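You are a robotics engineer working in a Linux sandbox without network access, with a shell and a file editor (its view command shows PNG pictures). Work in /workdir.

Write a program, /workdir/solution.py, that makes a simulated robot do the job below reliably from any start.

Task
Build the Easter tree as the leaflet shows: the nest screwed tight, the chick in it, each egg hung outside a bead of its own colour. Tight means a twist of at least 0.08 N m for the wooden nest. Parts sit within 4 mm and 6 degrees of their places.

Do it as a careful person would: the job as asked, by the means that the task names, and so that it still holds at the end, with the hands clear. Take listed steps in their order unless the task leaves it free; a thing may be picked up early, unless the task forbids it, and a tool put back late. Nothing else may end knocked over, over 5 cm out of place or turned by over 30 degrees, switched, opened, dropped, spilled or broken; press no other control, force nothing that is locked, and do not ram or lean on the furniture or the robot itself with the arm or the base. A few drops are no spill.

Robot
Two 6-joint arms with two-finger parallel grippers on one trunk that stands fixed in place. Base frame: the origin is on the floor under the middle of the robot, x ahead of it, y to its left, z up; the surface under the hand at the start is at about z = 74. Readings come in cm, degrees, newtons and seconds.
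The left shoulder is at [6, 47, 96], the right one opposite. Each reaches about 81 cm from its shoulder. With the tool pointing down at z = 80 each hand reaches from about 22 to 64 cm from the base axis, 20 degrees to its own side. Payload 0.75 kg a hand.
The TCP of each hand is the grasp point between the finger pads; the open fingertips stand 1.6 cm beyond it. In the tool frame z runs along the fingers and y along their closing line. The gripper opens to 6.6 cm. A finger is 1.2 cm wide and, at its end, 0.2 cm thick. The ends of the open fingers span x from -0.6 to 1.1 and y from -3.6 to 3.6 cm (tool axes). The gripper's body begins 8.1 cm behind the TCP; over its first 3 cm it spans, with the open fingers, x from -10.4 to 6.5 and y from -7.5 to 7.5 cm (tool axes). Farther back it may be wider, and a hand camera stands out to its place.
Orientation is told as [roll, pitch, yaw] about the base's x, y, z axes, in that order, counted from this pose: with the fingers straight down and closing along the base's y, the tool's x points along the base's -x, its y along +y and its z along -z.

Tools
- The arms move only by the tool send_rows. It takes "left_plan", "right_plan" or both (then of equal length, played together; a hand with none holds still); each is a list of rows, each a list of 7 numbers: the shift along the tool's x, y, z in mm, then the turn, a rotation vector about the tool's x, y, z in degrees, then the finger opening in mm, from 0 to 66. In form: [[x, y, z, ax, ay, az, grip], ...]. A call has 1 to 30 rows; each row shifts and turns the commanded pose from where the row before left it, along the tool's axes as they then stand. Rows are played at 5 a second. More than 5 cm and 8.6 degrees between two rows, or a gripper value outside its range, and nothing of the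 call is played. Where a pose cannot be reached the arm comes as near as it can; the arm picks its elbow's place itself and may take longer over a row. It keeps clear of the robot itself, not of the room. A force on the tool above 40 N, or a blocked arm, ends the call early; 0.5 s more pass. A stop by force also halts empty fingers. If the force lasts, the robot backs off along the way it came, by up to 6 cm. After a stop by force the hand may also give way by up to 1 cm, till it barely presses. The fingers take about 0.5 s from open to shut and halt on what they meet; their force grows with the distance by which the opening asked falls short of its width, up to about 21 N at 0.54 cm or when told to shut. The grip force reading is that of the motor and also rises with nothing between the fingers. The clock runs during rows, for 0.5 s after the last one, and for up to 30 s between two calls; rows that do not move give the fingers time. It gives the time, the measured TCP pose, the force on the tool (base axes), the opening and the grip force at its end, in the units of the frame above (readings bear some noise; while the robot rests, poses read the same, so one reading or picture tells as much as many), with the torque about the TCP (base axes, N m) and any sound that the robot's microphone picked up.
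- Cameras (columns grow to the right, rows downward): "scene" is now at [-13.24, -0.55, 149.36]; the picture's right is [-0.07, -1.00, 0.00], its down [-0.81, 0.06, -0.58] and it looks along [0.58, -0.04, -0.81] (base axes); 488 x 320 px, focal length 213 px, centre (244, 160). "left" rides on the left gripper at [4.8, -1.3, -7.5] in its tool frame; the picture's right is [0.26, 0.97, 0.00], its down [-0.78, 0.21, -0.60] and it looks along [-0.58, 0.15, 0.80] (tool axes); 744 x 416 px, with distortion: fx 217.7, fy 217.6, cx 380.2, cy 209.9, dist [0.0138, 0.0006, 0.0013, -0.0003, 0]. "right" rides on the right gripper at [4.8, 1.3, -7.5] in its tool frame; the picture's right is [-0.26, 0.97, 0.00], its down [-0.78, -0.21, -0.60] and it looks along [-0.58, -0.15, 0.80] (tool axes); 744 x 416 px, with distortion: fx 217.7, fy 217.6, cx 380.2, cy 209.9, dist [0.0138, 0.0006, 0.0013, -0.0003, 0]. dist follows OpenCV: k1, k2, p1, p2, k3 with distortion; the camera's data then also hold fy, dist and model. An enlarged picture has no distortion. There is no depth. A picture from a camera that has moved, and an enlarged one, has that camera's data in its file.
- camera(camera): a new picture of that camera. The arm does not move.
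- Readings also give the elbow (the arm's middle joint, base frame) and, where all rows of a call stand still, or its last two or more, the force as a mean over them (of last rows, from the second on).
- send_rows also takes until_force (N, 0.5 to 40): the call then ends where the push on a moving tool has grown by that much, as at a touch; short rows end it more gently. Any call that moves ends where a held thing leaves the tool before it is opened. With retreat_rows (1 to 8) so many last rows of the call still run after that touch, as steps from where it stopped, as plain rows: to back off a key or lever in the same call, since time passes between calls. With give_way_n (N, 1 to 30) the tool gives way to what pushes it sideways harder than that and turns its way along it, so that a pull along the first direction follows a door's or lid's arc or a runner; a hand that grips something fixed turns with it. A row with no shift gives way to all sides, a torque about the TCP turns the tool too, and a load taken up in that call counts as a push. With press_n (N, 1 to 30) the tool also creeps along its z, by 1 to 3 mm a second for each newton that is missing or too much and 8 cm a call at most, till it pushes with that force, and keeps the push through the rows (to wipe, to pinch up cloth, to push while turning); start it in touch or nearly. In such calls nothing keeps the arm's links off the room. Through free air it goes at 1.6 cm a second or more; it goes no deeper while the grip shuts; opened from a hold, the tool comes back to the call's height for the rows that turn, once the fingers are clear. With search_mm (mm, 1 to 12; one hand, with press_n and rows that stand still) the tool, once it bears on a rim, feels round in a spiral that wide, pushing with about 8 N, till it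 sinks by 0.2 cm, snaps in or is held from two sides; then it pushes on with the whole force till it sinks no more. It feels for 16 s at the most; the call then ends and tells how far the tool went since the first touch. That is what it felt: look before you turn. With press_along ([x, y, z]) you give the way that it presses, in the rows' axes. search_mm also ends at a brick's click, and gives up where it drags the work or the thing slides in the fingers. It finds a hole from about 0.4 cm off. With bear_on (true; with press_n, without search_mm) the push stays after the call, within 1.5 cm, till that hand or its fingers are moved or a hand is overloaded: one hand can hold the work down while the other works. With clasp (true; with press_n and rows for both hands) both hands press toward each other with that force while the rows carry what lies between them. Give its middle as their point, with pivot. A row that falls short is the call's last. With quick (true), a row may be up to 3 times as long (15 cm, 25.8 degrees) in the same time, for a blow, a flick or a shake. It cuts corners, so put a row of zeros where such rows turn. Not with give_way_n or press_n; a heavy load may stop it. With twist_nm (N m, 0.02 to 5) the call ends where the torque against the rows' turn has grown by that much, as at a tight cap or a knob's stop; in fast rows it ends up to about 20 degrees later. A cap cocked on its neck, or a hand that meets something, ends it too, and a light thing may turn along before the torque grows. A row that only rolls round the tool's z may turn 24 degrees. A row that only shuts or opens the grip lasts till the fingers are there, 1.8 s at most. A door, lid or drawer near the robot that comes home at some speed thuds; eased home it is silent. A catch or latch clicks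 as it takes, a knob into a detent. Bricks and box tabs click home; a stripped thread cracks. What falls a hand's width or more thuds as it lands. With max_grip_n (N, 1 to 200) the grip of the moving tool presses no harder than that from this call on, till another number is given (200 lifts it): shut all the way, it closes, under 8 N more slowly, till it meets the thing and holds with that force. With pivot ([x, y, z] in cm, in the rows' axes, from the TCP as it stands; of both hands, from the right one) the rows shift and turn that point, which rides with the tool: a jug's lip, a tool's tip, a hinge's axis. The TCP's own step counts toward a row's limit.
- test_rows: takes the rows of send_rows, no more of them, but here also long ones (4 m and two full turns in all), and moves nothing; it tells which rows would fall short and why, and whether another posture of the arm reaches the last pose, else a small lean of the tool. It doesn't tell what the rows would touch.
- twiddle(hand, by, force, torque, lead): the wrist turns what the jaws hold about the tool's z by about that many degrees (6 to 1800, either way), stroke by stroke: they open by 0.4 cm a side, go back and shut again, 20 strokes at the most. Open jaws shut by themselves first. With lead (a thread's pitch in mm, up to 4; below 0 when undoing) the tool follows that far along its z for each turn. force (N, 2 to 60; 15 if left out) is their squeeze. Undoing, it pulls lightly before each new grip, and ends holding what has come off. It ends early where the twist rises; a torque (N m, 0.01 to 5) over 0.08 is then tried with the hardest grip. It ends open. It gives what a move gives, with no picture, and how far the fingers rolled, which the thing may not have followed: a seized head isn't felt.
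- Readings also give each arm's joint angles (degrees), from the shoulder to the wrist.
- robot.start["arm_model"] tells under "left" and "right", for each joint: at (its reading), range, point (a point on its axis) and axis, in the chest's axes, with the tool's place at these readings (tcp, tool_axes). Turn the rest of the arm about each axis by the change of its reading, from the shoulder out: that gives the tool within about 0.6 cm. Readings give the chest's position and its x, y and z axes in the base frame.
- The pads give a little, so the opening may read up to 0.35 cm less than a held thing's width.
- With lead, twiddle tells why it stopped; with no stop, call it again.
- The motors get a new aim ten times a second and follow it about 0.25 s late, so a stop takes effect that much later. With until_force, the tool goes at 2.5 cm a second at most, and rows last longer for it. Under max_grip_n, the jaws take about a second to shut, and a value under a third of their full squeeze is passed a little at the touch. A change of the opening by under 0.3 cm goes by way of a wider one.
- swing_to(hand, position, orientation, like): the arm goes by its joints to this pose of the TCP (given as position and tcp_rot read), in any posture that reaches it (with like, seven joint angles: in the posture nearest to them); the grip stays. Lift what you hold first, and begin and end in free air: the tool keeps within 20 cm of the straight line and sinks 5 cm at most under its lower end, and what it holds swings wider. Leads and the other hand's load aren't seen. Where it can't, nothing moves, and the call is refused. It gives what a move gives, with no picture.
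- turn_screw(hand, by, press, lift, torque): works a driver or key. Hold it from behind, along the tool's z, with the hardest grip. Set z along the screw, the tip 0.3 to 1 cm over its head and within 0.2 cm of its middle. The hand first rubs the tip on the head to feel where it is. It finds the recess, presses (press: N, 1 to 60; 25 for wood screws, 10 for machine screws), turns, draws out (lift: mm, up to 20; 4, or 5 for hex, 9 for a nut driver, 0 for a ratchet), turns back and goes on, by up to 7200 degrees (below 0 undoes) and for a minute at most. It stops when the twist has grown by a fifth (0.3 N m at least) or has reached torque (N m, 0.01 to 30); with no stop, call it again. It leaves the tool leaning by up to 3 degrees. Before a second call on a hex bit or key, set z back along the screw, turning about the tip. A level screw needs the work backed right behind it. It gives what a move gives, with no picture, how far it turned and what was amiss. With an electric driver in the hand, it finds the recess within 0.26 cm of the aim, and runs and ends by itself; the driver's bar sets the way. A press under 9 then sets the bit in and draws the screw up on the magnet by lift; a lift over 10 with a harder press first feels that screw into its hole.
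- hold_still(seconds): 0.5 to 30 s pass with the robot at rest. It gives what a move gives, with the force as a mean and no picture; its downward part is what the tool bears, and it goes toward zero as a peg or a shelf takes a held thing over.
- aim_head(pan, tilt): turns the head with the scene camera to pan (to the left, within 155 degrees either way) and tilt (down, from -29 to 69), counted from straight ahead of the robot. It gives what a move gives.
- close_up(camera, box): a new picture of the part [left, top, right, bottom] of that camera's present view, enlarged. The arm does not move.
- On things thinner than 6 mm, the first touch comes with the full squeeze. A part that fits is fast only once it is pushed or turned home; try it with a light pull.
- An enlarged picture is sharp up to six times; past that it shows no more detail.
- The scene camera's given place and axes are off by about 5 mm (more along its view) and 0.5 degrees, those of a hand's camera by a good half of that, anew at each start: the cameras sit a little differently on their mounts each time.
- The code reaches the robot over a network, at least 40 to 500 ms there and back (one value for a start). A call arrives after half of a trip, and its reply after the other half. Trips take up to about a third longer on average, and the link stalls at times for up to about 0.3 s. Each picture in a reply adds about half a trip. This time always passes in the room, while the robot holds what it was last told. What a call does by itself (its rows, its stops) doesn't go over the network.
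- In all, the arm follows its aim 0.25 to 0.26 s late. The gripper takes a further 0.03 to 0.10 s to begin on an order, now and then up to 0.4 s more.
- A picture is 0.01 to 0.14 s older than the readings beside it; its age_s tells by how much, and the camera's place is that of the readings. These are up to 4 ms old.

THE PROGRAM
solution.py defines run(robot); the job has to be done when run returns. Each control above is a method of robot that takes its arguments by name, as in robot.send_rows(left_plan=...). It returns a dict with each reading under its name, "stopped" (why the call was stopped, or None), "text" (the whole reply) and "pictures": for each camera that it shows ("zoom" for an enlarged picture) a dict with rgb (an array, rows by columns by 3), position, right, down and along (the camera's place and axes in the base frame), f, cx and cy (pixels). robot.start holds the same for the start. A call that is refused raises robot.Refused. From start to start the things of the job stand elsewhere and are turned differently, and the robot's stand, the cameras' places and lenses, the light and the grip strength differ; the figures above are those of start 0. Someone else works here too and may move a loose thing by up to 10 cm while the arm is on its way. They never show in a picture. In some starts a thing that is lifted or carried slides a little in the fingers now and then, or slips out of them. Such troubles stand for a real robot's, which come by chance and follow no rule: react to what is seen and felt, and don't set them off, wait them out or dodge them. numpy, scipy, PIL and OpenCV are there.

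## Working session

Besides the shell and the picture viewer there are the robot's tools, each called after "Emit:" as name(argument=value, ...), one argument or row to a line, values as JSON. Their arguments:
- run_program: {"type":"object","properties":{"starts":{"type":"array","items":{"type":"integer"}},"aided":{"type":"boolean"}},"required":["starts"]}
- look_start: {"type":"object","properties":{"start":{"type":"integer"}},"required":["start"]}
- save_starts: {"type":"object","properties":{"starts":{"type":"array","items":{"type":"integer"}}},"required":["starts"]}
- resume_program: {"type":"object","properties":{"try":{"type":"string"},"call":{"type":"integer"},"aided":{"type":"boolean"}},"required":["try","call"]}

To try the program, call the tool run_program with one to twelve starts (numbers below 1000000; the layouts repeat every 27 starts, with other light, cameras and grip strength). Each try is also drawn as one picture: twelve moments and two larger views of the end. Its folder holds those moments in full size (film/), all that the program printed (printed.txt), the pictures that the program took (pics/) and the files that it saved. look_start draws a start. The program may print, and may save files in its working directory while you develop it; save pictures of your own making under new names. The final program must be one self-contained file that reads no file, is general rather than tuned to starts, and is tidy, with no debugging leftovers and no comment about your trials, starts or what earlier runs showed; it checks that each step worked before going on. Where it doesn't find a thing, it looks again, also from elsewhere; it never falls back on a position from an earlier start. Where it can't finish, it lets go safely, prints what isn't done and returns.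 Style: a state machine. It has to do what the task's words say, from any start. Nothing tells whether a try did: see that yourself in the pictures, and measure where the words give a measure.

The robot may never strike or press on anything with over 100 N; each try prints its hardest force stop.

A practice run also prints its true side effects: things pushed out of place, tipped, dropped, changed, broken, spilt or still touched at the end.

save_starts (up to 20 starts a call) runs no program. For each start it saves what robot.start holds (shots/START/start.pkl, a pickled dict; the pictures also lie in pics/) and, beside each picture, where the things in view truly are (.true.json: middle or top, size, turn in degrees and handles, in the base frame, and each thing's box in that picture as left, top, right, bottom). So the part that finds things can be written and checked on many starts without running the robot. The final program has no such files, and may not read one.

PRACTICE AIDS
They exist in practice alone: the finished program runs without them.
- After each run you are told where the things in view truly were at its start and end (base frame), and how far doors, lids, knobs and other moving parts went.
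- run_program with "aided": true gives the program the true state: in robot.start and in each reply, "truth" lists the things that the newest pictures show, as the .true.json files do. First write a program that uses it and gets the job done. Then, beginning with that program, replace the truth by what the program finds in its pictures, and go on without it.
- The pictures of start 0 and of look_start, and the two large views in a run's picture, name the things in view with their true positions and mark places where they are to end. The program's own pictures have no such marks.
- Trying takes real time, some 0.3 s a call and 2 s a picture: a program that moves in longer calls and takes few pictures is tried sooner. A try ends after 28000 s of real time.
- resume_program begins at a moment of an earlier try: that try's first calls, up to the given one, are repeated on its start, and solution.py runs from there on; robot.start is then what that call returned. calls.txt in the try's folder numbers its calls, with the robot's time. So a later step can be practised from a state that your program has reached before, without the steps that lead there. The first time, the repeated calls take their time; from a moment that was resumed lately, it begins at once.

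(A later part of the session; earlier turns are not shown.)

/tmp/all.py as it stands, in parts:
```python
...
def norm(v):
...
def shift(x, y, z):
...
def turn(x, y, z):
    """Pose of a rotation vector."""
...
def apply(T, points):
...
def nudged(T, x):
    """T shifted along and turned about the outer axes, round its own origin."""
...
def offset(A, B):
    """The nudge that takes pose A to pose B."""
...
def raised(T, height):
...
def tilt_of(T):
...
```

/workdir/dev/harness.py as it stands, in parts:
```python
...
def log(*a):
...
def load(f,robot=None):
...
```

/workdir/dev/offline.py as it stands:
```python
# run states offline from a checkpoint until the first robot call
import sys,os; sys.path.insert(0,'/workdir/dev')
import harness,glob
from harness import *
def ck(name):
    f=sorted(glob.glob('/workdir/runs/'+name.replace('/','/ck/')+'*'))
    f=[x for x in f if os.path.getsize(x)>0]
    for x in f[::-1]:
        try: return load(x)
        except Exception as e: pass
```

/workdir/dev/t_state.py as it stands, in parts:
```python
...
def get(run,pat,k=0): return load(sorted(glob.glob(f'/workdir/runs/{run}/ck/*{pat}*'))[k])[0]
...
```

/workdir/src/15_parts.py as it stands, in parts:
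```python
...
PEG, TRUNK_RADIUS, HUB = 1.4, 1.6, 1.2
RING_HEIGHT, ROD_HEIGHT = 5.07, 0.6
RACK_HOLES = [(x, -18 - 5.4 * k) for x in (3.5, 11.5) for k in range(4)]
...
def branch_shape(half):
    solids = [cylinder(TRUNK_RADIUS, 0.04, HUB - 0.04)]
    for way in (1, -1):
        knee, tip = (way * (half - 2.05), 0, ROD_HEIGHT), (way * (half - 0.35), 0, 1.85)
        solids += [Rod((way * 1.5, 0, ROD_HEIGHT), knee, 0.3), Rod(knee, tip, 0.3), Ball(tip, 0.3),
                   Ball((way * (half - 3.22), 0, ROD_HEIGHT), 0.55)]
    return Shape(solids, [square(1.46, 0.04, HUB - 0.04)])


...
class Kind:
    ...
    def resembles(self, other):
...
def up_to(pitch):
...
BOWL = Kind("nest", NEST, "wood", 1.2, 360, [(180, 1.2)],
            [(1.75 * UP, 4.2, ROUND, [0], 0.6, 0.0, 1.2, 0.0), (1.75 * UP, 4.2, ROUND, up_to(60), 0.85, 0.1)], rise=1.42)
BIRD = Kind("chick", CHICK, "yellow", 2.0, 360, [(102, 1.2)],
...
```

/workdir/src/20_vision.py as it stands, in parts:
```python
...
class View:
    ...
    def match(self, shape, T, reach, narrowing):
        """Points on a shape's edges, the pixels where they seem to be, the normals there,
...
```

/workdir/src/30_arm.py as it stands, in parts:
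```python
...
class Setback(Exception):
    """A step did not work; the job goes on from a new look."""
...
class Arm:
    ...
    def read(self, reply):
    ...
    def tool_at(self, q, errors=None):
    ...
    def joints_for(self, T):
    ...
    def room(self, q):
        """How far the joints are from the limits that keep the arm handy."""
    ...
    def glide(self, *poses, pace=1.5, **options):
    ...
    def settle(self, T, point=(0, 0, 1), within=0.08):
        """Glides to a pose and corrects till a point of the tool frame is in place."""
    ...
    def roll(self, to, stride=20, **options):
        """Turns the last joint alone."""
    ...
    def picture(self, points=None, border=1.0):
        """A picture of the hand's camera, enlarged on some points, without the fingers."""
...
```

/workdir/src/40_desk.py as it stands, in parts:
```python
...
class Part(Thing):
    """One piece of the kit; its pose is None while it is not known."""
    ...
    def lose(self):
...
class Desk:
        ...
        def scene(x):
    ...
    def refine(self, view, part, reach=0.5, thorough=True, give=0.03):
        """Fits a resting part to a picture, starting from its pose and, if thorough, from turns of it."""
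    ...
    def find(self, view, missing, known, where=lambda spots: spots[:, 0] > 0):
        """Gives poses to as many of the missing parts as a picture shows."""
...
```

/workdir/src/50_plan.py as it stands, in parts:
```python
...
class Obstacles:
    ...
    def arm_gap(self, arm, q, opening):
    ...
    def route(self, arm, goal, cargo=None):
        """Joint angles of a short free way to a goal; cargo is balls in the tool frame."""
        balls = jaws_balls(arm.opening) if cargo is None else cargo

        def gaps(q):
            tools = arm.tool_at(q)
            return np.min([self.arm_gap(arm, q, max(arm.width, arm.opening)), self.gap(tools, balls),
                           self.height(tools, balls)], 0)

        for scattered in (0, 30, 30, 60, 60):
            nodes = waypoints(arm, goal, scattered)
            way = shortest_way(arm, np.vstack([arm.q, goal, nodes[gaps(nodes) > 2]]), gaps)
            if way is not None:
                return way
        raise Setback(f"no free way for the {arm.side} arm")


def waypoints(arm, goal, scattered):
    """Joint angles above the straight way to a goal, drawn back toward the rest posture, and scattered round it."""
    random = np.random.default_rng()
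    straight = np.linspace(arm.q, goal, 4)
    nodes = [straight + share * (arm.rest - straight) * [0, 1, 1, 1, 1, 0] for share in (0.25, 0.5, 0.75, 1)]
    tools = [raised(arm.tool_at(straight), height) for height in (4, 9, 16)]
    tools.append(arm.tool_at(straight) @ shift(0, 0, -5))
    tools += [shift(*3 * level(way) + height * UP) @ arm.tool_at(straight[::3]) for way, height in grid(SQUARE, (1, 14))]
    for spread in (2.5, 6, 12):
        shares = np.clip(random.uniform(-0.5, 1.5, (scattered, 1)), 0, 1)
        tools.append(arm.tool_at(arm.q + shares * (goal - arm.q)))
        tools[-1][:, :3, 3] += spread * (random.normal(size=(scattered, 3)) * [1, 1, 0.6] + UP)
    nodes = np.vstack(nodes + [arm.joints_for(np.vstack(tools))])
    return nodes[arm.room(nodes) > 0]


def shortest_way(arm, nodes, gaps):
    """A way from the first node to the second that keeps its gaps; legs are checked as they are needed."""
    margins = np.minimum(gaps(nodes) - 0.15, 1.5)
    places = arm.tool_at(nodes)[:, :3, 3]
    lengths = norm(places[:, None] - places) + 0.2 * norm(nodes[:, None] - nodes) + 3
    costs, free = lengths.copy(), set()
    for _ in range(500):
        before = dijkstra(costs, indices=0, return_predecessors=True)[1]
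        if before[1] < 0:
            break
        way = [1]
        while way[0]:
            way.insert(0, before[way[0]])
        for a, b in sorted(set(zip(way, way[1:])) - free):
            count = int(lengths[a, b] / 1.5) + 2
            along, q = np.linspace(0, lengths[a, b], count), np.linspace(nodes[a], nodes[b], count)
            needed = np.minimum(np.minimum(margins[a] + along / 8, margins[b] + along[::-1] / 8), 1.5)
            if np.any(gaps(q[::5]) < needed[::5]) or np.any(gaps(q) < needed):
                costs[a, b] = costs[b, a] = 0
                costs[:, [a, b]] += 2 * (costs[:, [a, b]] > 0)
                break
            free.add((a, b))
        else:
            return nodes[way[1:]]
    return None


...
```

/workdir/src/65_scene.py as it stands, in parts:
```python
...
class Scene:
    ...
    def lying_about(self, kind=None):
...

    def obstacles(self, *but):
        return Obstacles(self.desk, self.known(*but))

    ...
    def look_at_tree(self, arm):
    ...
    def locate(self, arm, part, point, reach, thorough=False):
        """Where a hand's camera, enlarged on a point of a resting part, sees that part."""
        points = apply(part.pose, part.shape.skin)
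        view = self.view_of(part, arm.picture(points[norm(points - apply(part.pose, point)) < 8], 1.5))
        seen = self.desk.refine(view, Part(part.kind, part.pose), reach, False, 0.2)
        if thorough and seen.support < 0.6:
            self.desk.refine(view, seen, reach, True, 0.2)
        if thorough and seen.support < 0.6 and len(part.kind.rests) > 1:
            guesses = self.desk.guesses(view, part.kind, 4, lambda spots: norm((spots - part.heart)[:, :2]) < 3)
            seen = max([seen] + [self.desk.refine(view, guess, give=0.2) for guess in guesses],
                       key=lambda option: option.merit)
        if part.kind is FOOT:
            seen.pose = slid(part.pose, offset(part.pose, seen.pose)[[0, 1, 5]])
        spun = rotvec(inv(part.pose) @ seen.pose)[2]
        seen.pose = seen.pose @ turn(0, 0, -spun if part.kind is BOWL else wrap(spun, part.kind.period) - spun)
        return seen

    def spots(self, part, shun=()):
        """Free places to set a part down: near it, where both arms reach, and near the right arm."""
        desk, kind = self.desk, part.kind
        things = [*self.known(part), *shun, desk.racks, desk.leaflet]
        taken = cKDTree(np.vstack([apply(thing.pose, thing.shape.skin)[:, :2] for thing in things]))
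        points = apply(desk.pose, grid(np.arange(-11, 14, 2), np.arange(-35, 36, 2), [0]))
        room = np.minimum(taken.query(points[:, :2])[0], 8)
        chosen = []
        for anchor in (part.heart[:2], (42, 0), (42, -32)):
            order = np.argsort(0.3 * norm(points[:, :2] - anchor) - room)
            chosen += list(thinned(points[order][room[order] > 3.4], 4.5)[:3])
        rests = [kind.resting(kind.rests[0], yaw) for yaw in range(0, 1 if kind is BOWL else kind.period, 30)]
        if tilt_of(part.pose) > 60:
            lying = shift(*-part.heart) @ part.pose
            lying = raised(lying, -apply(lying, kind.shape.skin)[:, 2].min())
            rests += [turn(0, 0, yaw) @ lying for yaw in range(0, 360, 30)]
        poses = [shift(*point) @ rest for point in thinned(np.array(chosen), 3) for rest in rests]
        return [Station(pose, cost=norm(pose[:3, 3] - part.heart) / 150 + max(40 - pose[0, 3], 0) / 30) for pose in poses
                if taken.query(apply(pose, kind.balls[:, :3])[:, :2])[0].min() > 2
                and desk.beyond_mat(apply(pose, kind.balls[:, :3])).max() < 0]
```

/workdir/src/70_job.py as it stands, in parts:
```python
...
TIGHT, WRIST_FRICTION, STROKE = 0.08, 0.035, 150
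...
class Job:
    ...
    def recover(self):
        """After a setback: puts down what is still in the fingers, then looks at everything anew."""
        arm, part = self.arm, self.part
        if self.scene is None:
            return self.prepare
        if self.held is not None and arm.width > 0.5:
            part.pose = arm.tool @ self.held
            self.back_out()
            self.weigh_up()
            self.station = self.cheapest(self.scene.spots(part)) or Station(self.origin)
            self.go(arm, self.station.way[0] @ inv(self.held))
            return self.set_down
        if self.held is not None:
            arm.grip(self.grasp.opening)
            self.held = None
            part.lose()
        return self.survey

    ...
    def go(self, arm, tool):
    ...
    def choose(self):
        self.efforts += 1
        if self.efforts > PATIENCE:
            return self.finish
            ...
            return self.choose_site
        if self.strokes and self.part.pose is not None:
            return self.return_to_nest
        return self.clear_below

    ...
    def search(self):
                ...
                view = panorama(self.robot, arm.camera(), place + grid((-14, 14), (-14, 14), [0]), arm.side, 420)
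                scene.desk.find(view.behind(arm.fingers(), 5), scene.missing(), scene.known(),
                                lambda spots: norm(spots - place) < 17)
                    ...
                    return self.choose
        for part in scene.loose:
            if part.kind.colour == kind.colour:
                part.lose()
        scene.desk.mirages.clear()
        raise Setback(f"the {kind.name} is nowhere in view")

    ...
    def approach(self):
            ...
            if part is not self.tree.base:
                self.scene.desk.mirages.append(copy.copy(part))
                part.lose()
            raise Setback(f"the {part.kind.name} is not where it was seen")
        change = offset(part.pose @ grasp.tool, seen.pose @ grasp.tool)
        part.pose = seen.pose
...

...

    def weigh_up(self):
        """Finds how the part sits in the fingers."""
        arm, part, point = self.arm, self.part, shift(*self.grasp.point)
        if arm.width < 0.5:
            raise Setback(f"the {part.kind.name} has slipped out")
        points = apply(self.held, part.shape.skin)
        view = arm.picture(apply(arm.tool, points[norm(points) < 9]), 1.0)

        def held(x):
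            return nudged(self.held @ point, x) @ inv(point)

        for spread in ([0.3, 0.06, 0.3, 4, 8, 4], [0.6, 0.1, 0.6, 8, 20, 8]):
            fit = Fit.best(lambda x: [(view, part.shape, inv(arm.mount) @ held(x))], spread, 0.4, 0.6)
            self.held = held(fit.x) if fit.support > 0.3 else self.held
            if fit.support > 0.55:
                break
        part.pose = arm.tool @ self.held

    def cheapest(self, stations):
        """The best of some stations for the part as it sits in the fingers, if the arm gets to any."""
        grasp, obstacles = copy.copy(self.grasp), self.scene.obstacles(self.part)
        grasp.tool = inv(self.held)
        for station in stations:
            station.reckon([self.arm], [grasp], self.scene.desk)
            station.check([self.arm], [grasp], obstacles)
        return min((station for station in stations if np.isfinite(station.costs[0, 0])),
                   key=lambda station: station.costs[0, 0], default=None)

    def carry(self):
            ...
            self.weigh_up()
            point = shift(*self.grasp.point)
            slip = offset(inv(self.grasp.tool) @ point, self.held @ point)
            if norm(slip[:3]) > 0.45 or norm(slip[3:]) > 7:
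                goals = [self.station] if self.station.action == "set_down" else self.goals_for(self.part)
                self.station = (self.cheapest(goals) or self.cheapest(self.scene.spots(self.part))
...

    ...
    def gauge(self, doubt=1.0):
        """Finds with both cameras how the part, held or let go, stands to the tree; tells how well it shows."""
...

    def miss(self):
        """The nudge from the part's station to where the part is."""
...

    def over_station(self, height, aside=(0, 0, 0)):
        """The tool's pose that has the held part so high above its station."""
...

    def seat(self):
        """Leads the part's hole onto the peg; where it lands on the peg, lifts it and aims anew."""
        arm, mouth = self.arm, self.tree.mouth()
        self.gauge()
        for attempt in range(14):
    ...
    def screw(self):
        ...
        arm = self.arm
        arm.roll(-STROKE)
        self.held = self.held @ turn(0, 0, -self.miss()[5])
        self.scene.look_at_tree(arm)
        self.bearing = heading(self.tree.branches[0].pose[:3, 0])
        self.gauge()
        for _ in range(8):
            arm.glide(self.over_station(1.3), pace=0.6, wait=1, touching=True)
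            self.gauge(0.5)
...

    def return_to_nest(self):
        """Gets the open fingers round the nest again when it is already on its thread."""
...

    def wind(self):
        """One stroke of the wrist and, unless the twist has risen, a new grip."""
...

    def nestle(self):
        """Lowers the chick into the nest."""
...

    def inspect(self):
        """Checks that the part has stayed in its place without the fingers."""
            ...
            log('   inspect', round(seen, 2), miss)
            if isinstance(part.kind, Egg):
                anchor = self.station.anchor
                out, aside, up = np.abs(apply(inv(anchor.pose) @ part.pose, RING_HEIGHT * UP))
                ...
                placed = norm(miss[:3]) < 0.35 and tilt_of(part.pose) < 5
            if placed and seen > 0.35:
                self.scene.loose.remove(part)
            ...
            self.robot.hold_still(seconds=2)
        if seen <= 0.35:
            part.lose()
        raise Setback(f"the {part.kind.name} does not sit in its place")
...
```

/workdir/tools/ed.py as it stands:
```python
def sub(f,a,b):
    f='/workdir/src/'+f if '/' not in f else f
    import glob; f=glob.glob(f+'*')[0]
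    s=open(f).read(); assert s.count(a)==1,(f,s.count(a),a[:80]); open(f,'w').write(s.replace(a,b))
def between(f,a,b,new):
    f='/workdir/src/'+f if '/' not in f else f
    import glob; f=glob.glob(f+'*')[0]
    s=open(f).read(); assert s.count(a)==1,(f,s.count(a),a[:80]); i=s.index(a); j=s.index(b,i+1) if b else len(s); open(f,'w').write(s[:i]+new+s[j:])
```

View /workdir/pics/m.png

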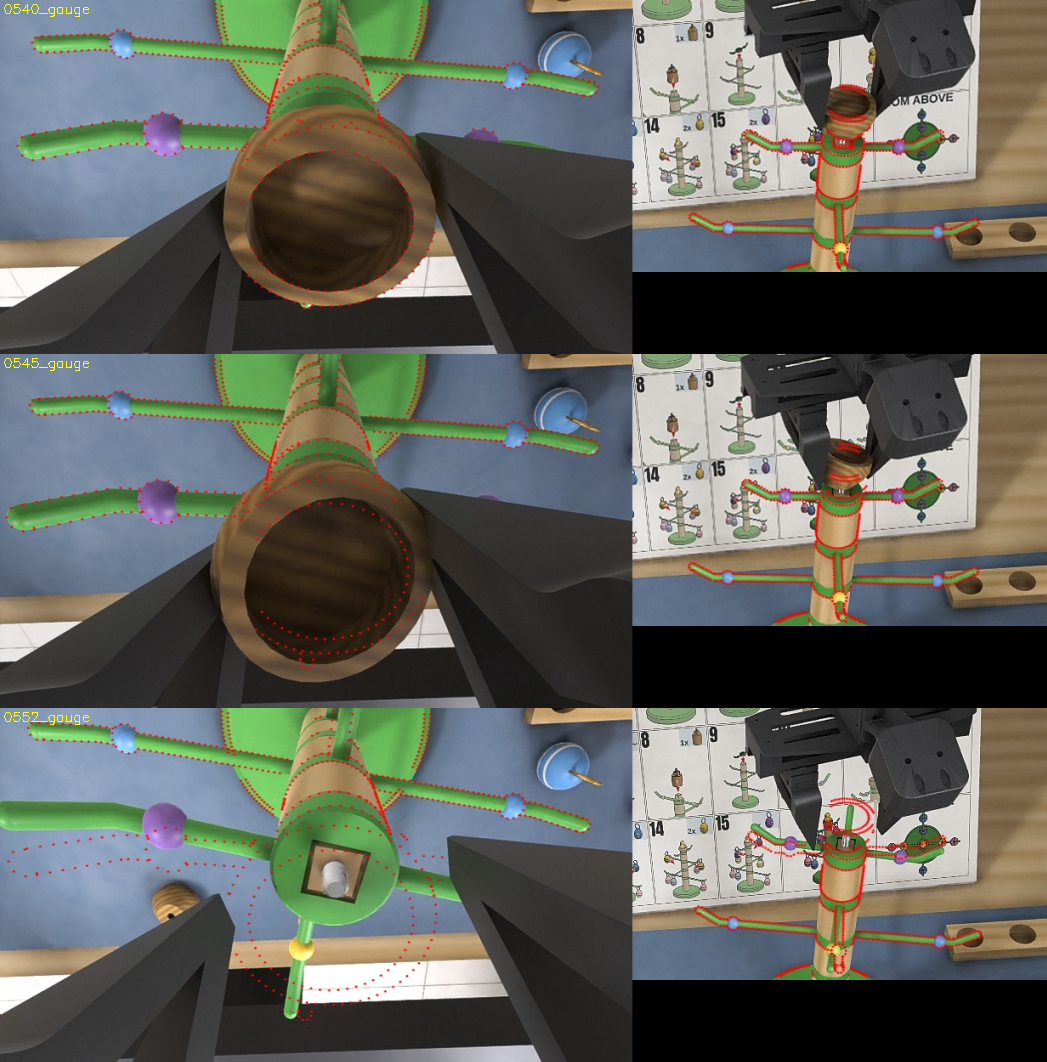

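```bash
cd /workdir; cat > dev/t_stats.py <<'E'
import glob,re,sys,numpy as np,collections
np.set_printoptions(precision=2,suppress=True,linewidth=200)
SH=collections.defaultdict(list); WS=collections.defaultdict(list)
for d in sorted(r for g in sys.argv[1].split(',') for r in glob.glob('runs/'+g+'*')):
    if d.endswith('031_start21'): continue
    for l in open(d+'/log.txt'):
        m=re.match(r'(\d+) ([A-Z_]+) t=\S+ cpu=\S+ ?(?:\w+ (.*?) at )?',l)
        if m:
            st=m[2]
            if m[3]: kind=m[3].replace(' piece','').split()[-1]; k=0
        if 'fit weigh_up' in l:
            x=np.array(re.findall(r'\[(.*?)\]',l)[-1].split(),float); s=float(l.split('sup ')[1].split()[0]); k+=1; WS[kind].append(s)
            big=(np.linalg.norm(x[:3])>(.6 if k==1 else .2) or np.linalg.norm(x[3:])>(15 if k==1 else 5))
            if big or s<.45: print(d[5:],l.split()[0],st,kind,k,s,x)
        if 'fit gauge' in l:
            sh=np.array(re.findall(r'\[(.*?)\]',l)[0].split(),float); SH[kind,st].append((sh[0],sh[len(sh)//2]))
for k,v in SH.items(): v=np.array(v); print(k,len(v),'hand',np.percentile(v[:,0],[0,2,50]),'max',np.percentile(v.max(1),[0,2,50]))
for k,v in WS.items(): print(k,len(v),np.percentile(v,[0,2,50]))
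E
python3 dev/t_stats.py 029,03; for a in "11 735 745" "23 856 866" "24 920 930"; do set -- $a; tools/lr 031_start$1 $2 $3 140 | grep -v "fit orient\|CLEAR" | tail -5; done
```

```text
029_start1 342 CARRY branch 2 0.7 [ 0.13  0.    0.18 -1.63  2.93 -1.98]
029_start10 656 CARRY chick 2 0.61 [-0.23  0.04  0.25  1.64  6.36 -0.07]
029_start10 658 CARRY chick 3 0.58 [ 0.1  -0.    0.37 -1.74 -4.16  1.58]
029_start3 574 CARRY chick 2 0.68 [ 0.    0.14  0.08  1.81 -1.5  -4.5 ]
029_start6 298 CARRY trunk 1 0.4 [ 0.43  0.03  1.25  2.71 -0.23  1.26]
029_start6 298 CARRY trunk 2 0.65 [ 0.62 -0.05  0.47  0.87  3.24 -0.55]
030_start10 270 CARRY trunk 2 0.74 [ 0.21 -0.    0.34 -0.2  -1.27  0.18]
030_start10 495 CARRY nest 2 0.87 [ 0.01 -0.01 -0.25 -6.55  0.61 -0.06]
030_start10 647 CARRY chick 1 0.41 [ 0.27  0.02  0.15 -0.11 -5.15 -0.2 ]
030_start10 647 CARRY chick 2 0.42 [ 0.    0.01  0.   -0.16 -0.21 -0.36]
030_start10 649 CARRY chick 3 0.42 [-0.01  0.01  0.04 -0.8   0.29 -0.33]
030_start10 649 CARRY chick 4 0.43 [-0.01  0.    0.02 -0.12 -0.01 -1.29]
030_start10 652 SET_DOWN chick 5 0.42 [-0.   -0.    0.01 -0.06  0.06  0.06]
030_start10 652 SET_DOWN chick 6 0.43 [ 0.01 -0.   -0.02 -2.98 -1.98 -0.07]
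030_start12 101 CARRY trunk 2 0.82 [-0.09 -0.    0.39  0.11  0.76  0.28]
030_start13 199 CARRY trunk 2 0.63 [-0.15 -0.01  0.19 -0.42  3.7  -0.25]
030_start13 533 CARRY nest 2 0.81 [-0.    0.02  0.24  2.73  0.22  0.  ]
030_start14 476 CARRY trunk 2 0.68 [ 0.07  0.02  0.07 -3.08  4.77 -2.14]
030_start15 261 CARRY branch 2 0.65 [ 0.25 -0.    0.33 -0.31 -1.43  2.69]
030_start15 383 CARRY branch 2 0.58 [ 0.09  0.    0.07  3.99 -1.29  4.83]
030_start15 547 CARRY branch 2 0.73 [-0.2  -0.01  0.27  1.1   0.56 -1.53]
030_start16 415 CARRY trunk 2 0.34 [ 0.86  0.    1.   -0.44 -6.06 -2.05]
030_start16 415 CARRY trunk 3 0.62 [ 0.18 -0.01  0.33 -0.73  4.65  0.9 ]
030_start16 526 CARRY nest 1 0.37 [ 0.01  0.02 -0.01  3.23 -7.3   0.17]
030_start16 526 CARRY nest 2 0.9 [-0.08 -0.05 -0.44  9.37  7.81  0.74]
030_start17 164 CARRY trunk 1 0.54 [ 0.5  -0.01  0.94  1.16  0.78 -0.32]
030_start17 164 CARRY trunk 2 0.6 [ 0.11 -0.    0.24  0.21 -0.67  0.68]
030_start17 192 CARRY trunk 1 0.69 [ 0.7   0.01  0.7  -0.71 -0.68 -0.31]
030_start17 733 CARRY chick 2 0.61 [-0.14  0.01  0.18 -0.24  3.16  0.36]
030_start5 402 CARRY trunk 2 0.61 [-0.02 -0.01  0.21 -0.84  1.21 -0.56]
030_start5 811 CARRY chick 1 0.44 [ 0.15 -0.01 -0.07 -0.1  -7.03  0.03]
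030_start5 811 CARRY chick 2 0.53 [ 0.14  0.01 -0.2  -0.15 -3.08 -0.28]
030_start7 272 CARRY trunk 2 0.66 [ 0.07 -0.   -0.19  0.07 -0.44 -0.42]
030_start7 736 CARRY chick 1 0.17 [ 0.01 -0.01  0.04  0.97 -2.21  0.66]
030_start7 736 CARRY chick 2 0.43 [-0.37 -0.06  0.66  3.67  0.27  3.11]
031_start20 244 CARRY trunk 2 0.63 [ 0.13 -0.    0.2   0.12 -1.69 -0.05]
031_start20 840 CARRY egg 2 0.6 [ 0.27 -0.02 -0.23  3.2   1.55  3.86]
031_start23 173 SET_DOWN trunk 3 0.61 [ 0.21  0.05 -0.03 -2.97 -2.85 -0.51]
031_start23 200 CARRY trunk 2 0.66 [ 0.26 -0.    0.16 -0.11 -2.07 -0.05]
031_start23 538 CARRY nest 2 0.82 [-0.04 -0.01 -0.53  8.71 -0.69  0.11]
031_start23 748 CARRY egg 2 0.78 [ 0.05 -0.03 -0.14  5.2  -0.33  1.2 ]
031_start24 223 CARRY trunk 2 0.63 [ 0.28  0.    0.27 -0.35 -0.98 -0.02]
031_start24 414 CARRY trunk 2 0.51 [ 0.    0.01 -0.01 -1.15 -0.08  4.96]
031_start24 417 CARRY trunk 3 0.68 [ 0.16 -0.02 -0.2   0.22 -1.86 -4.86]
031_start4 224 CARRY branch 2 0.73 [-0.   -0.    0.2  -0.05 -0.74 -5.32]
031_start4 270 CARRY trunk 2 0.67 [ 0.02  0.01  0.02 -2.78 -0.14 -4.9 ]
('trunk', 'SEAT') 418 hand [0.6 0.6 0.7] max [0.6 0.6 0.8]
('trunk', 'PUSH_HOME') 97 hand [0.6 0.6 0.7] max [0.6 0.6 0.8]
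('trunk', 'INSPECT') 94 hand [0.3 0.5 0.6] max [0.6 0.6 0.7]
('branch', 'SEAT') 344 hand [0.3 0.5 0.7] max [0.4 0.6 0.7]
('branch', 'PUSH_HOME') 168 hand [0.4 0.4 0.5] max [0.5  0.53 0.7 ]
('branch', 'INSPECT') 95 hand [0.1  0.29 0.6 ] max [0.6 0.6 0.7]
('nest', 'SCREW') 68 hand [0.8 0.8 0.8] max [0.8 0.8 0.8]
('nest', 'REGRIP') 157 hand [0.1 0.2 0.8] max [0.3 0.4 0.8]
('nest', 'INSPECT') 23 hand [0.5  0.59 0.8 ] max [0.5  0.59 0.8 ]
('chick', 'NESTLE') 65 hand [0.4 0.4 0.6] max [0.4  0.43 0.6 ]
('chick', 'INSPECT') 21 hand [0.4 0.4 0.5] max [0.5 0.5 0.6]
('egg', 'HANG') 627 hand [0.4 0.6 0.7] max [0.4 0.6 0.7]
('egg', 'INSPECT') 163 hand [0.2 0.2 0.6] max [0.2  0.22 0.7 ]
trunk 357 [0.34 0.54 0.68]
branch 212 [0.56 0.58 0.72]
nest 135 [0.37 0.72 0.84]
chick 104 [0.17 0.42 0.61]
egg 445 [0.57 0.6  0.71]
738    fit locate blue egg sup 0.75 [-0.02 -0.03 -0.04 -0.02  0.05 -0.05]
742    fit weigh_up sup 0.71 n 146  [ 0.05 -0.    0.04  0.68  0.11  0.33]
742 !! Setback: no free way for the right arm
743    fit weigh_up sup 0.68 n 145  [ 0.   -0.    0.    0.03  0.03  0.06]
745 SET_DOWN t=1035 cpu=102 
857    fit locate blue egg sup 0.66 [-0.02 -0.04 -0.07  0.05  0.06 -0.12]
864    fit weigh_up sup 0.72 n 162  [-0.09 -0.01 -0.11 -0.66  0.3  -0.07]
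864 !! Setback: no free way for the right arm
865    fit weigh_up sup 0.73 n 161  [-0.   -0.    0.   -0.06 -0.01 -0.14]
866 SET_DOWN t=1155 cpu=112 
924    fit locate purple egg sup 0.72 [-0.06 -0.05 -0.1   0.01  0.04  0.1 ]
928    fit weigh_up sup 0.78 n 162  [-0.12  0.    0.03  0.28  0.22 -0.1 ]
928 !! Setback: no free way for the right arm
929    fit weigh_up sup 0.79 n 163  [-0.01 -0.01  0.01  0.21  0.11  0.48]
930 SET_DOWN t=1182 cpu=128 
```

```bash
cd /workdir; for d in runs/029* runs/03*; do awk -v d=$d '/ REGRIP /{r=1} / (WIND|TIGHTEN) /{r=0} r&&/fit gauge/{s=substr($8,2)+0; if(s<0.6) printf "%s:%s(%s) ",d,$1,s}' $d/log.txt; done | sed 's/runs\/031_start21:[^ ]* //g'; echo; cat > /tmp/t7.py <<'E'
import sys; sys.path.insert(0,'/workdir/dev')
from t_state import *
for run,c in (('031_start11','0742'),('031_start23','0864'),('031_start24','0928'),('031_start21','0805')):
    job=get(run,c+'*recover'); arm=job.arm
    if job.held is not None:
        O=job.scene.obstacles(job.part); b=job.part.kind.balls; cargo=np.c_[apply(job.held,b[:,:3]),b[:,3]]
        goal=arm.joints_for(arm.slack@job.station.way[0]@inv(job.held))
    else: O=job.scene.obstacles(); cargo=None; goal=arm.rest
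    Q=np.array([arm.q,goal]); print(run,Q.round(),'room',arm.room(Q),'gap',O.arm_gap(arm,Q,arm.width),cargo is not None and O.gap(arm.tool_at(Q),cargo),arm.tool_at(Q)[:,:3,3].round(),job.tree.base.heart)
    r=[]
    for k in range(4):
        try: t=time.time(); O.route(arm,goal,cargo); r.append(round(time.time()-t,1))
        except Setback: r.append('x%.1f'%(time.time()-t))
    print(r)
E
python3 /tmp/t7.py
```

```text
runs/029_start1:440(0.2) runs/029_start1:450(0.2) runs/029_start1:460(0.1) runs/029_start1:472(0.2) runs/029_start1:484(0.2) runs/029_start1:496(0.2) runs/029_start1:508(0.2) runs/030_start13:554(0.3) 
031_start11 [[ 15.  32. 100.  -6.  77. -14.]
 [ 60.  61.  34. -38.  86. -53.]] room [37.14  4.11] gap [2.5  1.29] [2.5  1.46] [[ 39. -40.  81.]
 [ 46.  -1.  87.]] [ 41.86 -15.22  75.6 ]
[0.6, 1.0, 0.7, 1.0]
031_start23 [[ 46.  20. 133. -51.  56. 150.]
 [ 60.  67.  31. -57.  88. 124.]] room [17.59  1.26] gap [2.35 1.18] [2.5  1.55] [[ 33. -38.  81.]
 [ 50.  -5.  88.]] [ 44.73 -18.15  75.6 ]
[0.5, 'x1.8', 0.4, 'x1.9']
031_start24 [[  8.  21. 115.   8.  27. -12.]
 [ 52.  42.  44. -13.  87. 165.]] room [10.75  3.1 ] gap [2.5  1.33] [2.5  1.58] [[ 48. -39.  81.]
 [ 44.  -5.  97.]] [ 41.97 -14.28  75.6 ]
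['x4.1', 'x4.0', 'x4.3', 1.1]
031_start21 [[  41.   25.   63.    4.   89. -149.]
 [ -12.  -24.  108.    0.   96.    0.]] room [18.9 24. ] gap [0.6 2.5] False [[ 42. -14. 101.]
 [ 28. -52. 109.]] [ 42.34 -13.6   75.6 ]
['x0.9', 'x1.1', 'x1.0', 'x1.1']
```

```bash
cd /workdir; python3 tools/mont.py 1 0.7 runs/029_start1/ov/0450_gauge.jpg runs/030_start13/ov/0554_gauge.jpg; tools/lr 029_start1 425 530 100 | grep "regrip\|attempt"
```

```text
433    attempt [-0.07  0.02  0.65  0.55 -0.23  0.09]
440    regrip [ 0.08  0.27  0.73 -0.15  0.92  1.52] [ 0.19 -0.19  1.88]
450    regrip [ 0.01  0.22  0.74 -0.24  0.95  2.13] [0.01 0.1  2.5 ]
460    regrip [ 0.02  0.2   0.67 -0.08  1.51  2.04] [-0.09 -0.09  2.3 ]
472    regrip [-0.07  0.24  0.63 -0.01  2.14  1.86] [0.01 0.23 2.25]
484    regrip [-0.05  0.22  0.57  0.05  2.26  2.  ] [-0.05 -0.03  2.32]
496    regrip [-0.07  0.21  0.51  0.    2.01  1.86] [-0.12  0.07  2.91]
508    regrip [-0.06  0.18  0.44  0.03  2.57  2.46] [-0.12 -0.04  2.54]
```

View /workdir/pics/m.png

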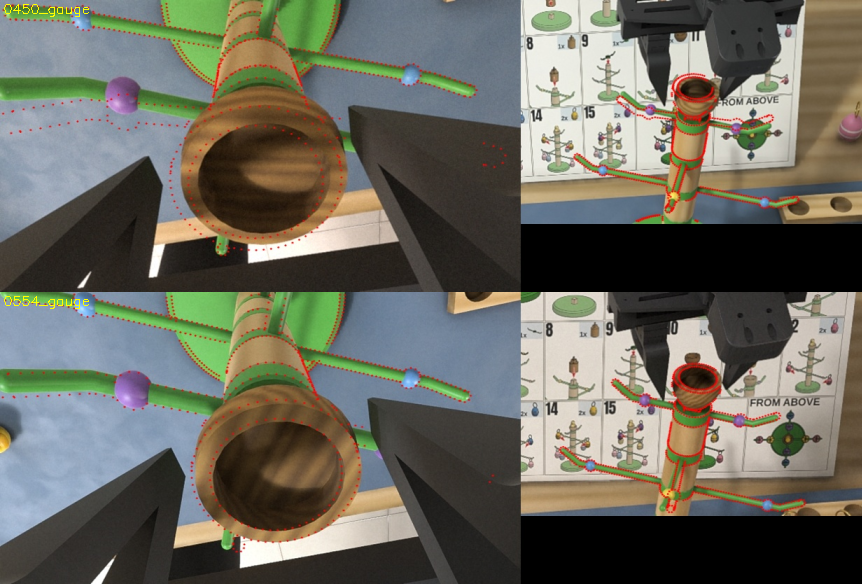

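```bash
cd /workdir; cat > /tmp/e.py <<'E'
import sys; sys.path.insert(0,'tools')
from ed import *
# route
sub('50','''        for scattered in (0, 30, 30, 60, 60):
            nodes = waypoints(arm, goal, scattered)
            way = shortest_way(arm, np.vstack([arm.q, goal, nodes[gaps(nodes) > 2]]), gaps)
''','''        for scattered, margin in ((0, 1.5), (30, 1.5), (30, 1.5), (60, 1.2), (60, 0.9), (60, 0.6)):
            nodes = waypoints(arm, goal, scattered)
            way = shortest_way(arm, np.vstack([arm.q, goal, nodes[gaps(nodes) > margin + 0.5]]), gaps, margin)
''')
sub('50','''"""Joint angles above the straight way to a goal, drawn back toward the rest posture, and scattered round it."""''',
'''"""Joint angles round the straight way to a goal: drawn back, swung aside, raised and scattered."""''')
sub('50','''for share in (0.25, 0.5, 0.75, 1)]
''','''for share in (0.25, 0.5, 0.75, 1)]
    nodes += [some[::3] + [swing, 0, 0, 0, 0, 0] for some in (straight, nodes[1], nodes[3]) for swing in (-18, -7, 7, 18)]
''')
sub('50','def shortest_way(arm, nodes, gaps):','def shortest_way(arm, nodes, gaps, margin):')
sub('50','''that keeps its gaps; legs are checked as they are needed."""
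    margins = np.minimum(gaps(nodes) - 0.15, 1.5)
''','''that keeps a margin, or near its ends gains it.
    Legs are checked as they are needed."""
    margins, gain = np.minimum(gaps(nodes) - 0.2 / margin, margin), margin ** 2 / 18
''')
sub('50','margins[a] + along / 8, margins[b] + along[::-1] / 8), 1.5)','margins[a] + gain * along, margins[b] + gain * along[::-1]), margin)')
# in hand
between('70','    def weigh_up','    def cheapest','''    def weigh_up(self):
        """Finds how the part sits in the fingers; tells whether it shows there."""
        arm, part, point = self.arm, self.part, shift(*self.grasp.point)
        if arm.width < 0.5:
            raise Setback(f"the {part.kind.name} has slipped out")
        points = apply(self.held, part.shape.skin)
        view = arm.picture(apply(arm.tool, points[norm(points) < 9]), 1.0)
        before, best = self.held @ point, 0.3
        for doubt, swing in ((1, 0), (2, 0), (2, 25), (2, -25), (2, 55), (2, -55)):
            def held(x):
                return nudged(nudged(before, (0, 0, 0, 0, swing, 0)), x) @ inv(point)

            fit = Fit.best(lambda x: [(view, part.shape, inv(arm.mount) @ held(x))],
                           doubt * np.array([0.3, 0.06, 0.3, 4, 8, 4]), 0.4, 0.6)
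            if fit.support > best + abs(swing) / 500 and fit.count > 25:
                self.held, best = held(fit.x), fit.support
            if best > 0.55:
                break
        part.pose = arm.tool @ self.held
        return best > 0.35

    def slip(self, since):
        """How far the part has slid and turned in the fingers since it sat in another way."""
        point = shift(*self.grasp.point)
        return norm(offset(since @ point, self.held @ point).reshape(2, 3))

''')
sub('70','''            point = shift(*self.grasp.point)
            slip = offset(inv(self.grasp.tool) @ point, self.held @ point)
            if norm(slip[:3]) > 0.45 or norm(slip[3:]) > 7:
''','''            if any(self.slip(inv(self.grasp.tool)) > (0.45, 7)):
''')
sub('70','''        if self.held is not None:
            if arm.width < 0.5:
                raise Setback(f"the {part.kind.name} has slipped out")
            part.pose = tool @ self.held
''','''        if self.held is not None:
            part.pose = tool @ self.held
''')
sub('70','''    def miss(self):''','''    def watch(self, doubt=1.0):
        """Gauges the held part, and gives up if it has left the fingers or slid far in them."""
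        before = self.held
        if self.arm.width < 0.5 or self.gauge(doubt) < 0.45:
            if not self.weigh_up() or any(self.slip(before) > (0.8, 12)):
                raise Setback(f"the {self.part.kind.name} has slid in the fingers")
            self.gauge(doubt)

    def miss(self):''')
s=open('src/70_job.py').read()
a=s.index('    def seat('); b=s.index('    def return_to_nest'); c=s.index('    def nestle'); d=s.index('    def inspect')
s=s[:a]+s[a:b].replace('self.gauge(','self.watch(')+s[b:c]+s[c:d].replace('self.gauge(','self.watch(')+s[d:]
open('src/70_job.py','w').write(s)
between('70','''        for _ in range(8):
            arm.glide(self.over_station(1.3)''','    def wind','''        for _ in range(10):
            arm.glide(self.over_station(1.3), pace=0.6, wait=1, touching=True)
            self.watch(0.5)
            arm.settle(self.over_station(0.95), self.held[:3, 3], 0.07)
            arm.glide(self.over_station(0.4), pace=0.2, wait=1, touching=True)
            self.watch(0.7)
            log('   attempt', self.miss(), self.held[:2, 3], 180 - tilt_of(self.held))
            if tilt_of(self.held) < 176 or norm(self.held[:2, 3]) > 0.35:
                raise Setback("the nest sits askew in the fingers")
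            if norm(self.miss()[:2]) < 0.15 and self.miss()[2] < 0.78:
                return self.wind
        raise Setback("the nest does not go onto the stud")

    def return_to_nest(self):
        """Gets the open fingers round the nest again when it is already on its thread."""
        arm = self.arm
        arm.opening = self.grasp.opening
        self.go(arm, self.station.pose @ self.grasp.tool @ shift(0, 0, -4))
        self.find_nest_on_stud()
        arm.glide(self.station.pose @ self.grasp.tool)
        return self.regrip

    def find_nest_on_stud(self):
        height = np.clip(self.miss()[2], 0, 0.7)
        self.scene.look_at_tree(self.arm)
        for doubt in (1.0, 2.0):
            self.part.pose = raised(self.station.pose, height)
            if self.gauge(doubt) > 0.45:
                return
        self.part.lose()
        raise Setback("the nest has come off the stud")

''')
sub('70','''        arm.roll(-STROKE)
        self.gauge(0.7)
''','''        arm.roll(-STROKE)
        self.find_nest_on_stud()
''')
sub('70','''        if self.strokes and self.part.pose is not None:
            return self.return_to_nest
''','''        if self.strokes and self.part.pose is not None and norm(self.miss()[:3]) < 1.5:
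            return self.return_to_nest
        self.strokes = 0
''')
# identity of trunk pieces
sub('65','''        if part.kind is FOOT:
            seen.pose = slid''','''        if thorough and any(self.desk.refine(view, Part(other.kind, seen.pose), reach, False, 0.2).merit > seen.merit
                            for other in self.loose if other.kind.resembles(part.kind)):
            seen.support = 0.0
        if part.kind is FOOT:
            seen.pose = slid''')
sub('65','''    def obstacles(self''','''    def doubt(self, kind, where=lambda spot: True):
        """Forgets the parts that may have been mistaken for one of a kind, or it for them."""
        for part in self.lying_about():
            if part.kind.colour == kind.colour and part.kind is not kind and where(part.heart):
                part.lose()

    def obstacles(self''')
sub('70','''                self.scene.desk.mirages.append(copy.copy(part))
                part.lose()
''','''                self.scene.desk.mirages.append(copy.copy(part))
                self.scene.doubt(part.kind, lambda spot: norm(spot - self.tree.base.heart) > 20)
                part.lose()
''')
sub('70','''                scene.desk.find(view.behind''','''                scene.doubt(kind, lambda spot: norm(spot - place) < 11)
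                scene.desk.find(view.behind''')
sub('70','''        for part in scene.loose:
            if part.kind.colour == kind.colour:
                part.lose()
''','''        scene.doubt(kind)
''')
E
python3 /tmp/e.py; tools/lint; python3 /tmp/t7.py | grep "^\[\(0\|'\|[1-9]\)"
cat > /tmp/t8.py <<'E'
import sys; sys.path.insert(0,'/workdir/dev')
from t_state import *
job=get('031_start21','0545*wind'); it=load('runs/031_start21/ov/0545_gauge.pkl')
job.arm.picture=lambda *a: it[0][0]
b=job.held; t=time.time(); print(job.weigh_up(),job.slip(b),time.time()-t)
f=Fit(lambda x:[(it[0][0],NEST,inv(job.arm.mount)@job.held)],[1],.1); print(f.support)
E
python3 /tmp/t8.py
```

```text
[0.4, 0.4, 0.4, 0.4]
[0.3, 0.3, 0.3, 0.3]
[6.0, 1.8, 2.8, 7.3]
[0.8, 1.0, 1.1, 1.1]
True [ 0.8  19.44] 0.14650249481201172
0.8325940437313811
```

```bash
cd /workdir; grep -H "inspect 0\.[0-4]" runs/029*/log.txt runs/03*/log.txt -A2 | grep inspect | cut -c6-120
```

```text
029_start1/log.txt:654    inspect 0.25 [ 0.01  0.01 -0.07  0.89  0.64  0.54]
029_start1/log.txt-657    inspect 0.64 [ 0.29  0.09  0.03  2.82 -2.18  5.02]
029_start3/log.txt:813    inspect 0.45 [ 0.09  0.18 -0.05  1.37  1.12 -0.38]
029_start6/log.txt:698    inspect 0.49 [-0.02  0.06  0.03 -0.34  1.99 -0.1 ]
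030_start12/log.txt:706    inspect 0.49 [ 0.26  0.04  0.14  0.54 -1.72  0.35]
030_start14/log.txt:936    inspect 0.49 [ 0.11 -0.08  0.09 -0.75 -0.52 -0.44]
030_start14/log.txt:991    inspect 0.28 [-0.17 -0.02  0.04 -1.82  2.09  1.1 ]
030_start14/log.txt-994    inspect 0.66 [-0.14  0.33  0.09  2.09  0.07  2.29]
030_start16/log.txt:722    inspect 0.48 [ 0.13 -0.13 -0.   -2.55  0.04 -0.28]
030_start17/log.txt:879    inspect 0.17 [0.02 0.01 0.02 1.33 0.32 1.12]
030_start17/log.txt:882    inspect 0.44 [ 0.24 -0.05  0.02 -0.95  0.61  2.55]
030_start5/log.txt:979    inspect 0.24 [-0.01  0.04  0.04 -1.44 -0.77 -0.44]
030_start5/log.txt-982    inspect 0.78 [ 0.01  0.36  0.17  2.09 -0.28 -0.25]
030_start7/log.txt:858    inspect 0.22 [-0.02 -0.01 -0.02  0.26  0.64  1.18]
030_start7/log.txt-861    inspect 0.7 [ 0.25 -0.03  0.02  0.32 -1.47  6.8 ]
030_start9/log.txt:676    inspect 0.21 [ 0.02 -0.03 -0.01  0.09  0.38  1.72]
030_start9/log.txt-679    inspect 0.61 [ 0.37 -0.15  0.15  0.07 -3.26  2.49]
031_start18/log.txt:762    inspect 0.47 [ 0.24 -0.25  0.18 -1.   -0.24 -0.32]
031_start18/log.txt:956    inspect 0.33 [-0.08  0.2  -0.02  0.63  2.74  2.04]
031_start18/log.txt-959    inspect 0.61 [0.01 0.34 0.11 2.29 0.1  1.48]
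031_start22/log.txt:815    inspect 0.47 [-0.14  0.16 -0.03  0.75  1.68  1.02]
031_start23/log.txt:916    inspect 0.49 [ 0.08  0.19 -0.08  0.57 -0.49 -0.62]
```

```bash
cd /workdir; for d in runs/03*; do awk -v d=${d#runs/} '/ NESTLE /{r=1} r&&/ attempt/{a=$0} r&&/ inspect/{sub(/.*attempt/,"",a); sub(/.*inspect/,""); print d,a,$0; r=0}' $d/log.txt; done; grep -h twisted runs/031*/log.txt | cut -c1-90 | head -24
```

```text
030_start10  [ 0.1  -0.09  0.06  0.58 -0.36  0.16]  0.58 [ 0.1  -0.09  0.    0.36  0.3   0.29]
030_start12  [-0.04  0.07  0.07  1.17  0.05 -0.03]  0.61 [ 0.03  0.04  0.05 -0.88 -0.92 -0.59]
030_start13  [-0.03  0.02  0.08  1.11 -0.55  0.04]  0.53 [-0.07 -0.    0.01 -0.39  1.39 -0.  ]
030_start14  [ 0.03 -0.04  0.05  0.51 -0.22 -0.31]  0.5 [ 0.03  0.13  0.01  0.65  0.14 -0.72]
030_start16  [ 0.16 -0.17  0.09  0.35 -0.41 -0.52]  0.48 [ 0.13 -0.13 -0.   -2.55  0.04 -0.28]
030_start17  [ 0.05 -0.06  0.03  0.31 -0.97 -0.15]  0.52 [ 0.13 -0.04  0.04 -1.27 -0.43  0.2 ]
030_start5  [ 0.08  0.01  0.13  0.42 -0.55  0.11]  0.51 [ 0.12  0.04  0.03  0.66 -0.67 -0.02]
030_start7  [ 0.03  0.01  0.17  1.03 -0.59 -0.04]  0.53 [ 0.07  0.04  0.09  0.49 -0.47 -0.45]
030_start9  [ 0.16 -0.06  0.08  0.22 -0.68 -0.54]  0.53 [ 0.15 -0.05  0.04  0.6   0.5  -0.58]
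031_start11  [ 0.08 -0.14  0.05  0.56 -0.18 -0.37]  0.58 [ 0.08 -0.1  -0.01  0.57  0.68  0.2 ]
031_start18  [ 0.06  0.05  0.05  0.6  -0.12 -0.17]  0.66 [ 0.08  0.13  0.03  0.08 -0.27 -0.2 ]
031_start2  [-0.03  0.09  0.05  0.77  0.27 -0.08]  0.56 [-0.    0.08  0.05  0.22  0.67 -0.37]
031_start20  [-0.07  0.11  0.05  1.42  0.08  0.13]  0.54 [-0.02  0.05  0.01 -0.57  0.14  0.97]
031_start22  [ 0.16  0.07  0.08  1.87 -1.17  0.09]  0.57 [ 0.17  0.07  0.01 -0.05 -0.6   0.24]
031_start23  [-0.    0.04  0.09  0.4   0.28 -0.24]  0.67 [ 0.07  0.06  0.03 -0.62  1.07 -0.71]
031_start24  [-0.03  0.01  0.2   0.48  0.16  0.02]  0.69 [-0.03  0.07  0.04  1.   -0.16  0.39]
031_start4  [ 0.03  0.02  0.04  0.35  0.02 -0.05]  0.61 [ 0.01  0.06  0.02  0.59  0.13 -0.4 ]
572    twisted 21.06338836476837 0.1859953022282544 [-16.5, -19.8, -26.4, -31.3]
574    twisted 10.960502609062246 -0.0099850042282338 [-15.3, -15.8, -19.8, -21.2]
576    twisted 3.8101899496093097 -0.039574912095888065 [-15.0, -15.1, -17.0, -14.1]
550    twisted 16.761851252734033 0.1971906910943081 [-15.0, -19.2, -24.4, -26.9]
552    twisted 7.026519413783973 -0.01915416380906019 [-14.1, -16.4, -16.7, -17.2]
554    twisted 0.5040482270794655 -0.04053857492369966 [-14.0, -16.3, -13.8, -10.7]
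640    twisted 21.10833485754779 0.21636393058304304 [-15.5, -19.9, -24.8, -31.7]
642    twisted 10.713016411319416 0.010006566852137787 [-13.9, -15.9, -18.0, -21.3]
644    twisted 5.854673382997873 0.010661007659398017 [-13.7, -15.5, -15.5, -16.4]
665    twisted 20.748347243813242 0.2253539551634182 [-16.0, -20.6, -24.2, -30.4]
667    twisted 8.806710120352307 -0.0023171627551139304 [-14.8, -16.5, -18.2, -18.5]
669    twisted 4.751143812869373 0.008158373666574544 [-13.8, -15.4, -15.0, -14.4]
625    twisted 20.620016996476608 0.19205235478719346 [-23.1, -27.4, -33.1, -38.4]
627    twisted 11.125205525446319 0.03624999425397328 [-21.8, -24.6, -25.3, -28.9]
629    twisted 6.1319357722622385 -0.016543615289929932 [-20.7, -22.3, -23.0, -23.9]
664    twisted 19.042999385480698 0.21238795145428874 [-18.6, -25.0, -28.4, -34.5]
666    twisted 7.766133564464781 0.008350590719076196 [-17.5, -21.4, -22.0, -23.2]
668    twisted 0.2945383871136755 -0.008261984805729147 [-17.2, -20.5, -19.2, -15.8]
639    twisted 18.063749284715982 0.21423607696104777 [-12.8, -17.0, -22.2, -25.7]
641    twisted 8.010777688986195 -0.028925574267197086 [-11.3, -12.3, -14.6, -15.7]
643    twisted 1.2417165047356207 -0.023802683463590806 [-10.8, -10.7, -11.6, -8.9]
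571    twisted 21.04169632827677 0.24600988503928903 [-24.9, -30.0, -34.6, -40.0]
573    twisted 10.621104058784113 -0.04070393603631939 [-23.8, -25.9, -27.9, -29.6]
575    twisted 4.27908434511761 -0.017317416966110666 [-23.5, -25.7, -25.6, -23.3]
```

```bash
cd /workdir; cat > /tmp/e.py <<'E'
import sys; sys.path.insert(0,'tools')
from ed import *
sub('70','''        self.part.lose()
        raise Setback("the nest has come off''','''        raise Setback("the nest has come off''')
between('70','''        for doubt in (1.0, 2.0):
            seen, miss''','''            if placed and seen''','''        for doubt in (1.0, 2.0, 3.0):
            seen, miss = self.gauge(doubt), self.miss()
            log('   inspect', round(seen, 2), miss)
            if isinstance(part.kind, Egg):
                branch = self.station.anchor
                placed = abs(apply(inv(branch.pose) @ part.pose, RING_HEIGHT * UP)[0]) > branch.kind.half - BEAD
            else:
                placed = norm(miss[:3]) < 0.35 and tilt_of(part.pose) < 5
''')
sub('70','''        if seen <= 0.35:
            part.lose()''','''        if isinstance(part.kind, Egg):
            part.lose()''')
sub('15','RING_HEIGHT, ROD_HEIGHT = 5.07, 0.6','RING_HEIGHT, ROD_HEIGHT, BEAD = 5.07, 0.6, 3.22')
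sub('15','(half - 3.22)','(half - BEAD)')
sub('15','''(1.75 * UP, 4.2, ROUND, up_to(60), 0.85, 0.1)], rise=1.42)''','''(1.75 * UP, 4.2, ROUND, up_to(60), 0.85, 0.1),
             (1.4 * UP, 4.1, ROUND, range(75, 286, 10), 0.85, 0.4)], rise=1.42)''')
between('65','''        if tilt_of(part.pose) > 60:''','''        poses = [shift(*point)''','''        leanings = [part.pose] if tilt_of(part.pose) > 60 else []
        if tilt_of(part.pose) > 135:
            leanings += [turn(85, 0, 0) @ turn(0, 0, spun) for spun in range(0, 360, 45)]
        for pose in leanings:
            lying = shift(*-apply(pose, kind.heart)) @ pose
            lying = raised(lying, -apply(lying, kind.shape.skin)[:, 2].min())
            rests += [turn(0, 0, yaw) @ lying for yaw in range(0, 360, 30)]
''')
sub('65','''near it, where both arms reach, and near the right arm."""''','''near it, where both arms reach, and near the right arm.
        It may stand there, lie as it does now or, if it is upside down, lie on its side."""''')
E
python3 /tmp/e.py; tools/lint; cp solution.py dev/stub.py; cat > solution.py <<'E'
import os; os.environ['OMP_NUM_THREADS']='1'
import sys; sys.path.insert(0,'/workdir/dev')
import harness
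harness.DUMP=True
def run(robot): harness.run(robot,resume='031_start21/0548',until=lambda job,s: job.setbacks>=5 or job.efforts>14 or len(job.tree.parts)>9)
E
ls runs/031_start21/ck | grep ^0548
```

```text
0548_108_regrip
```

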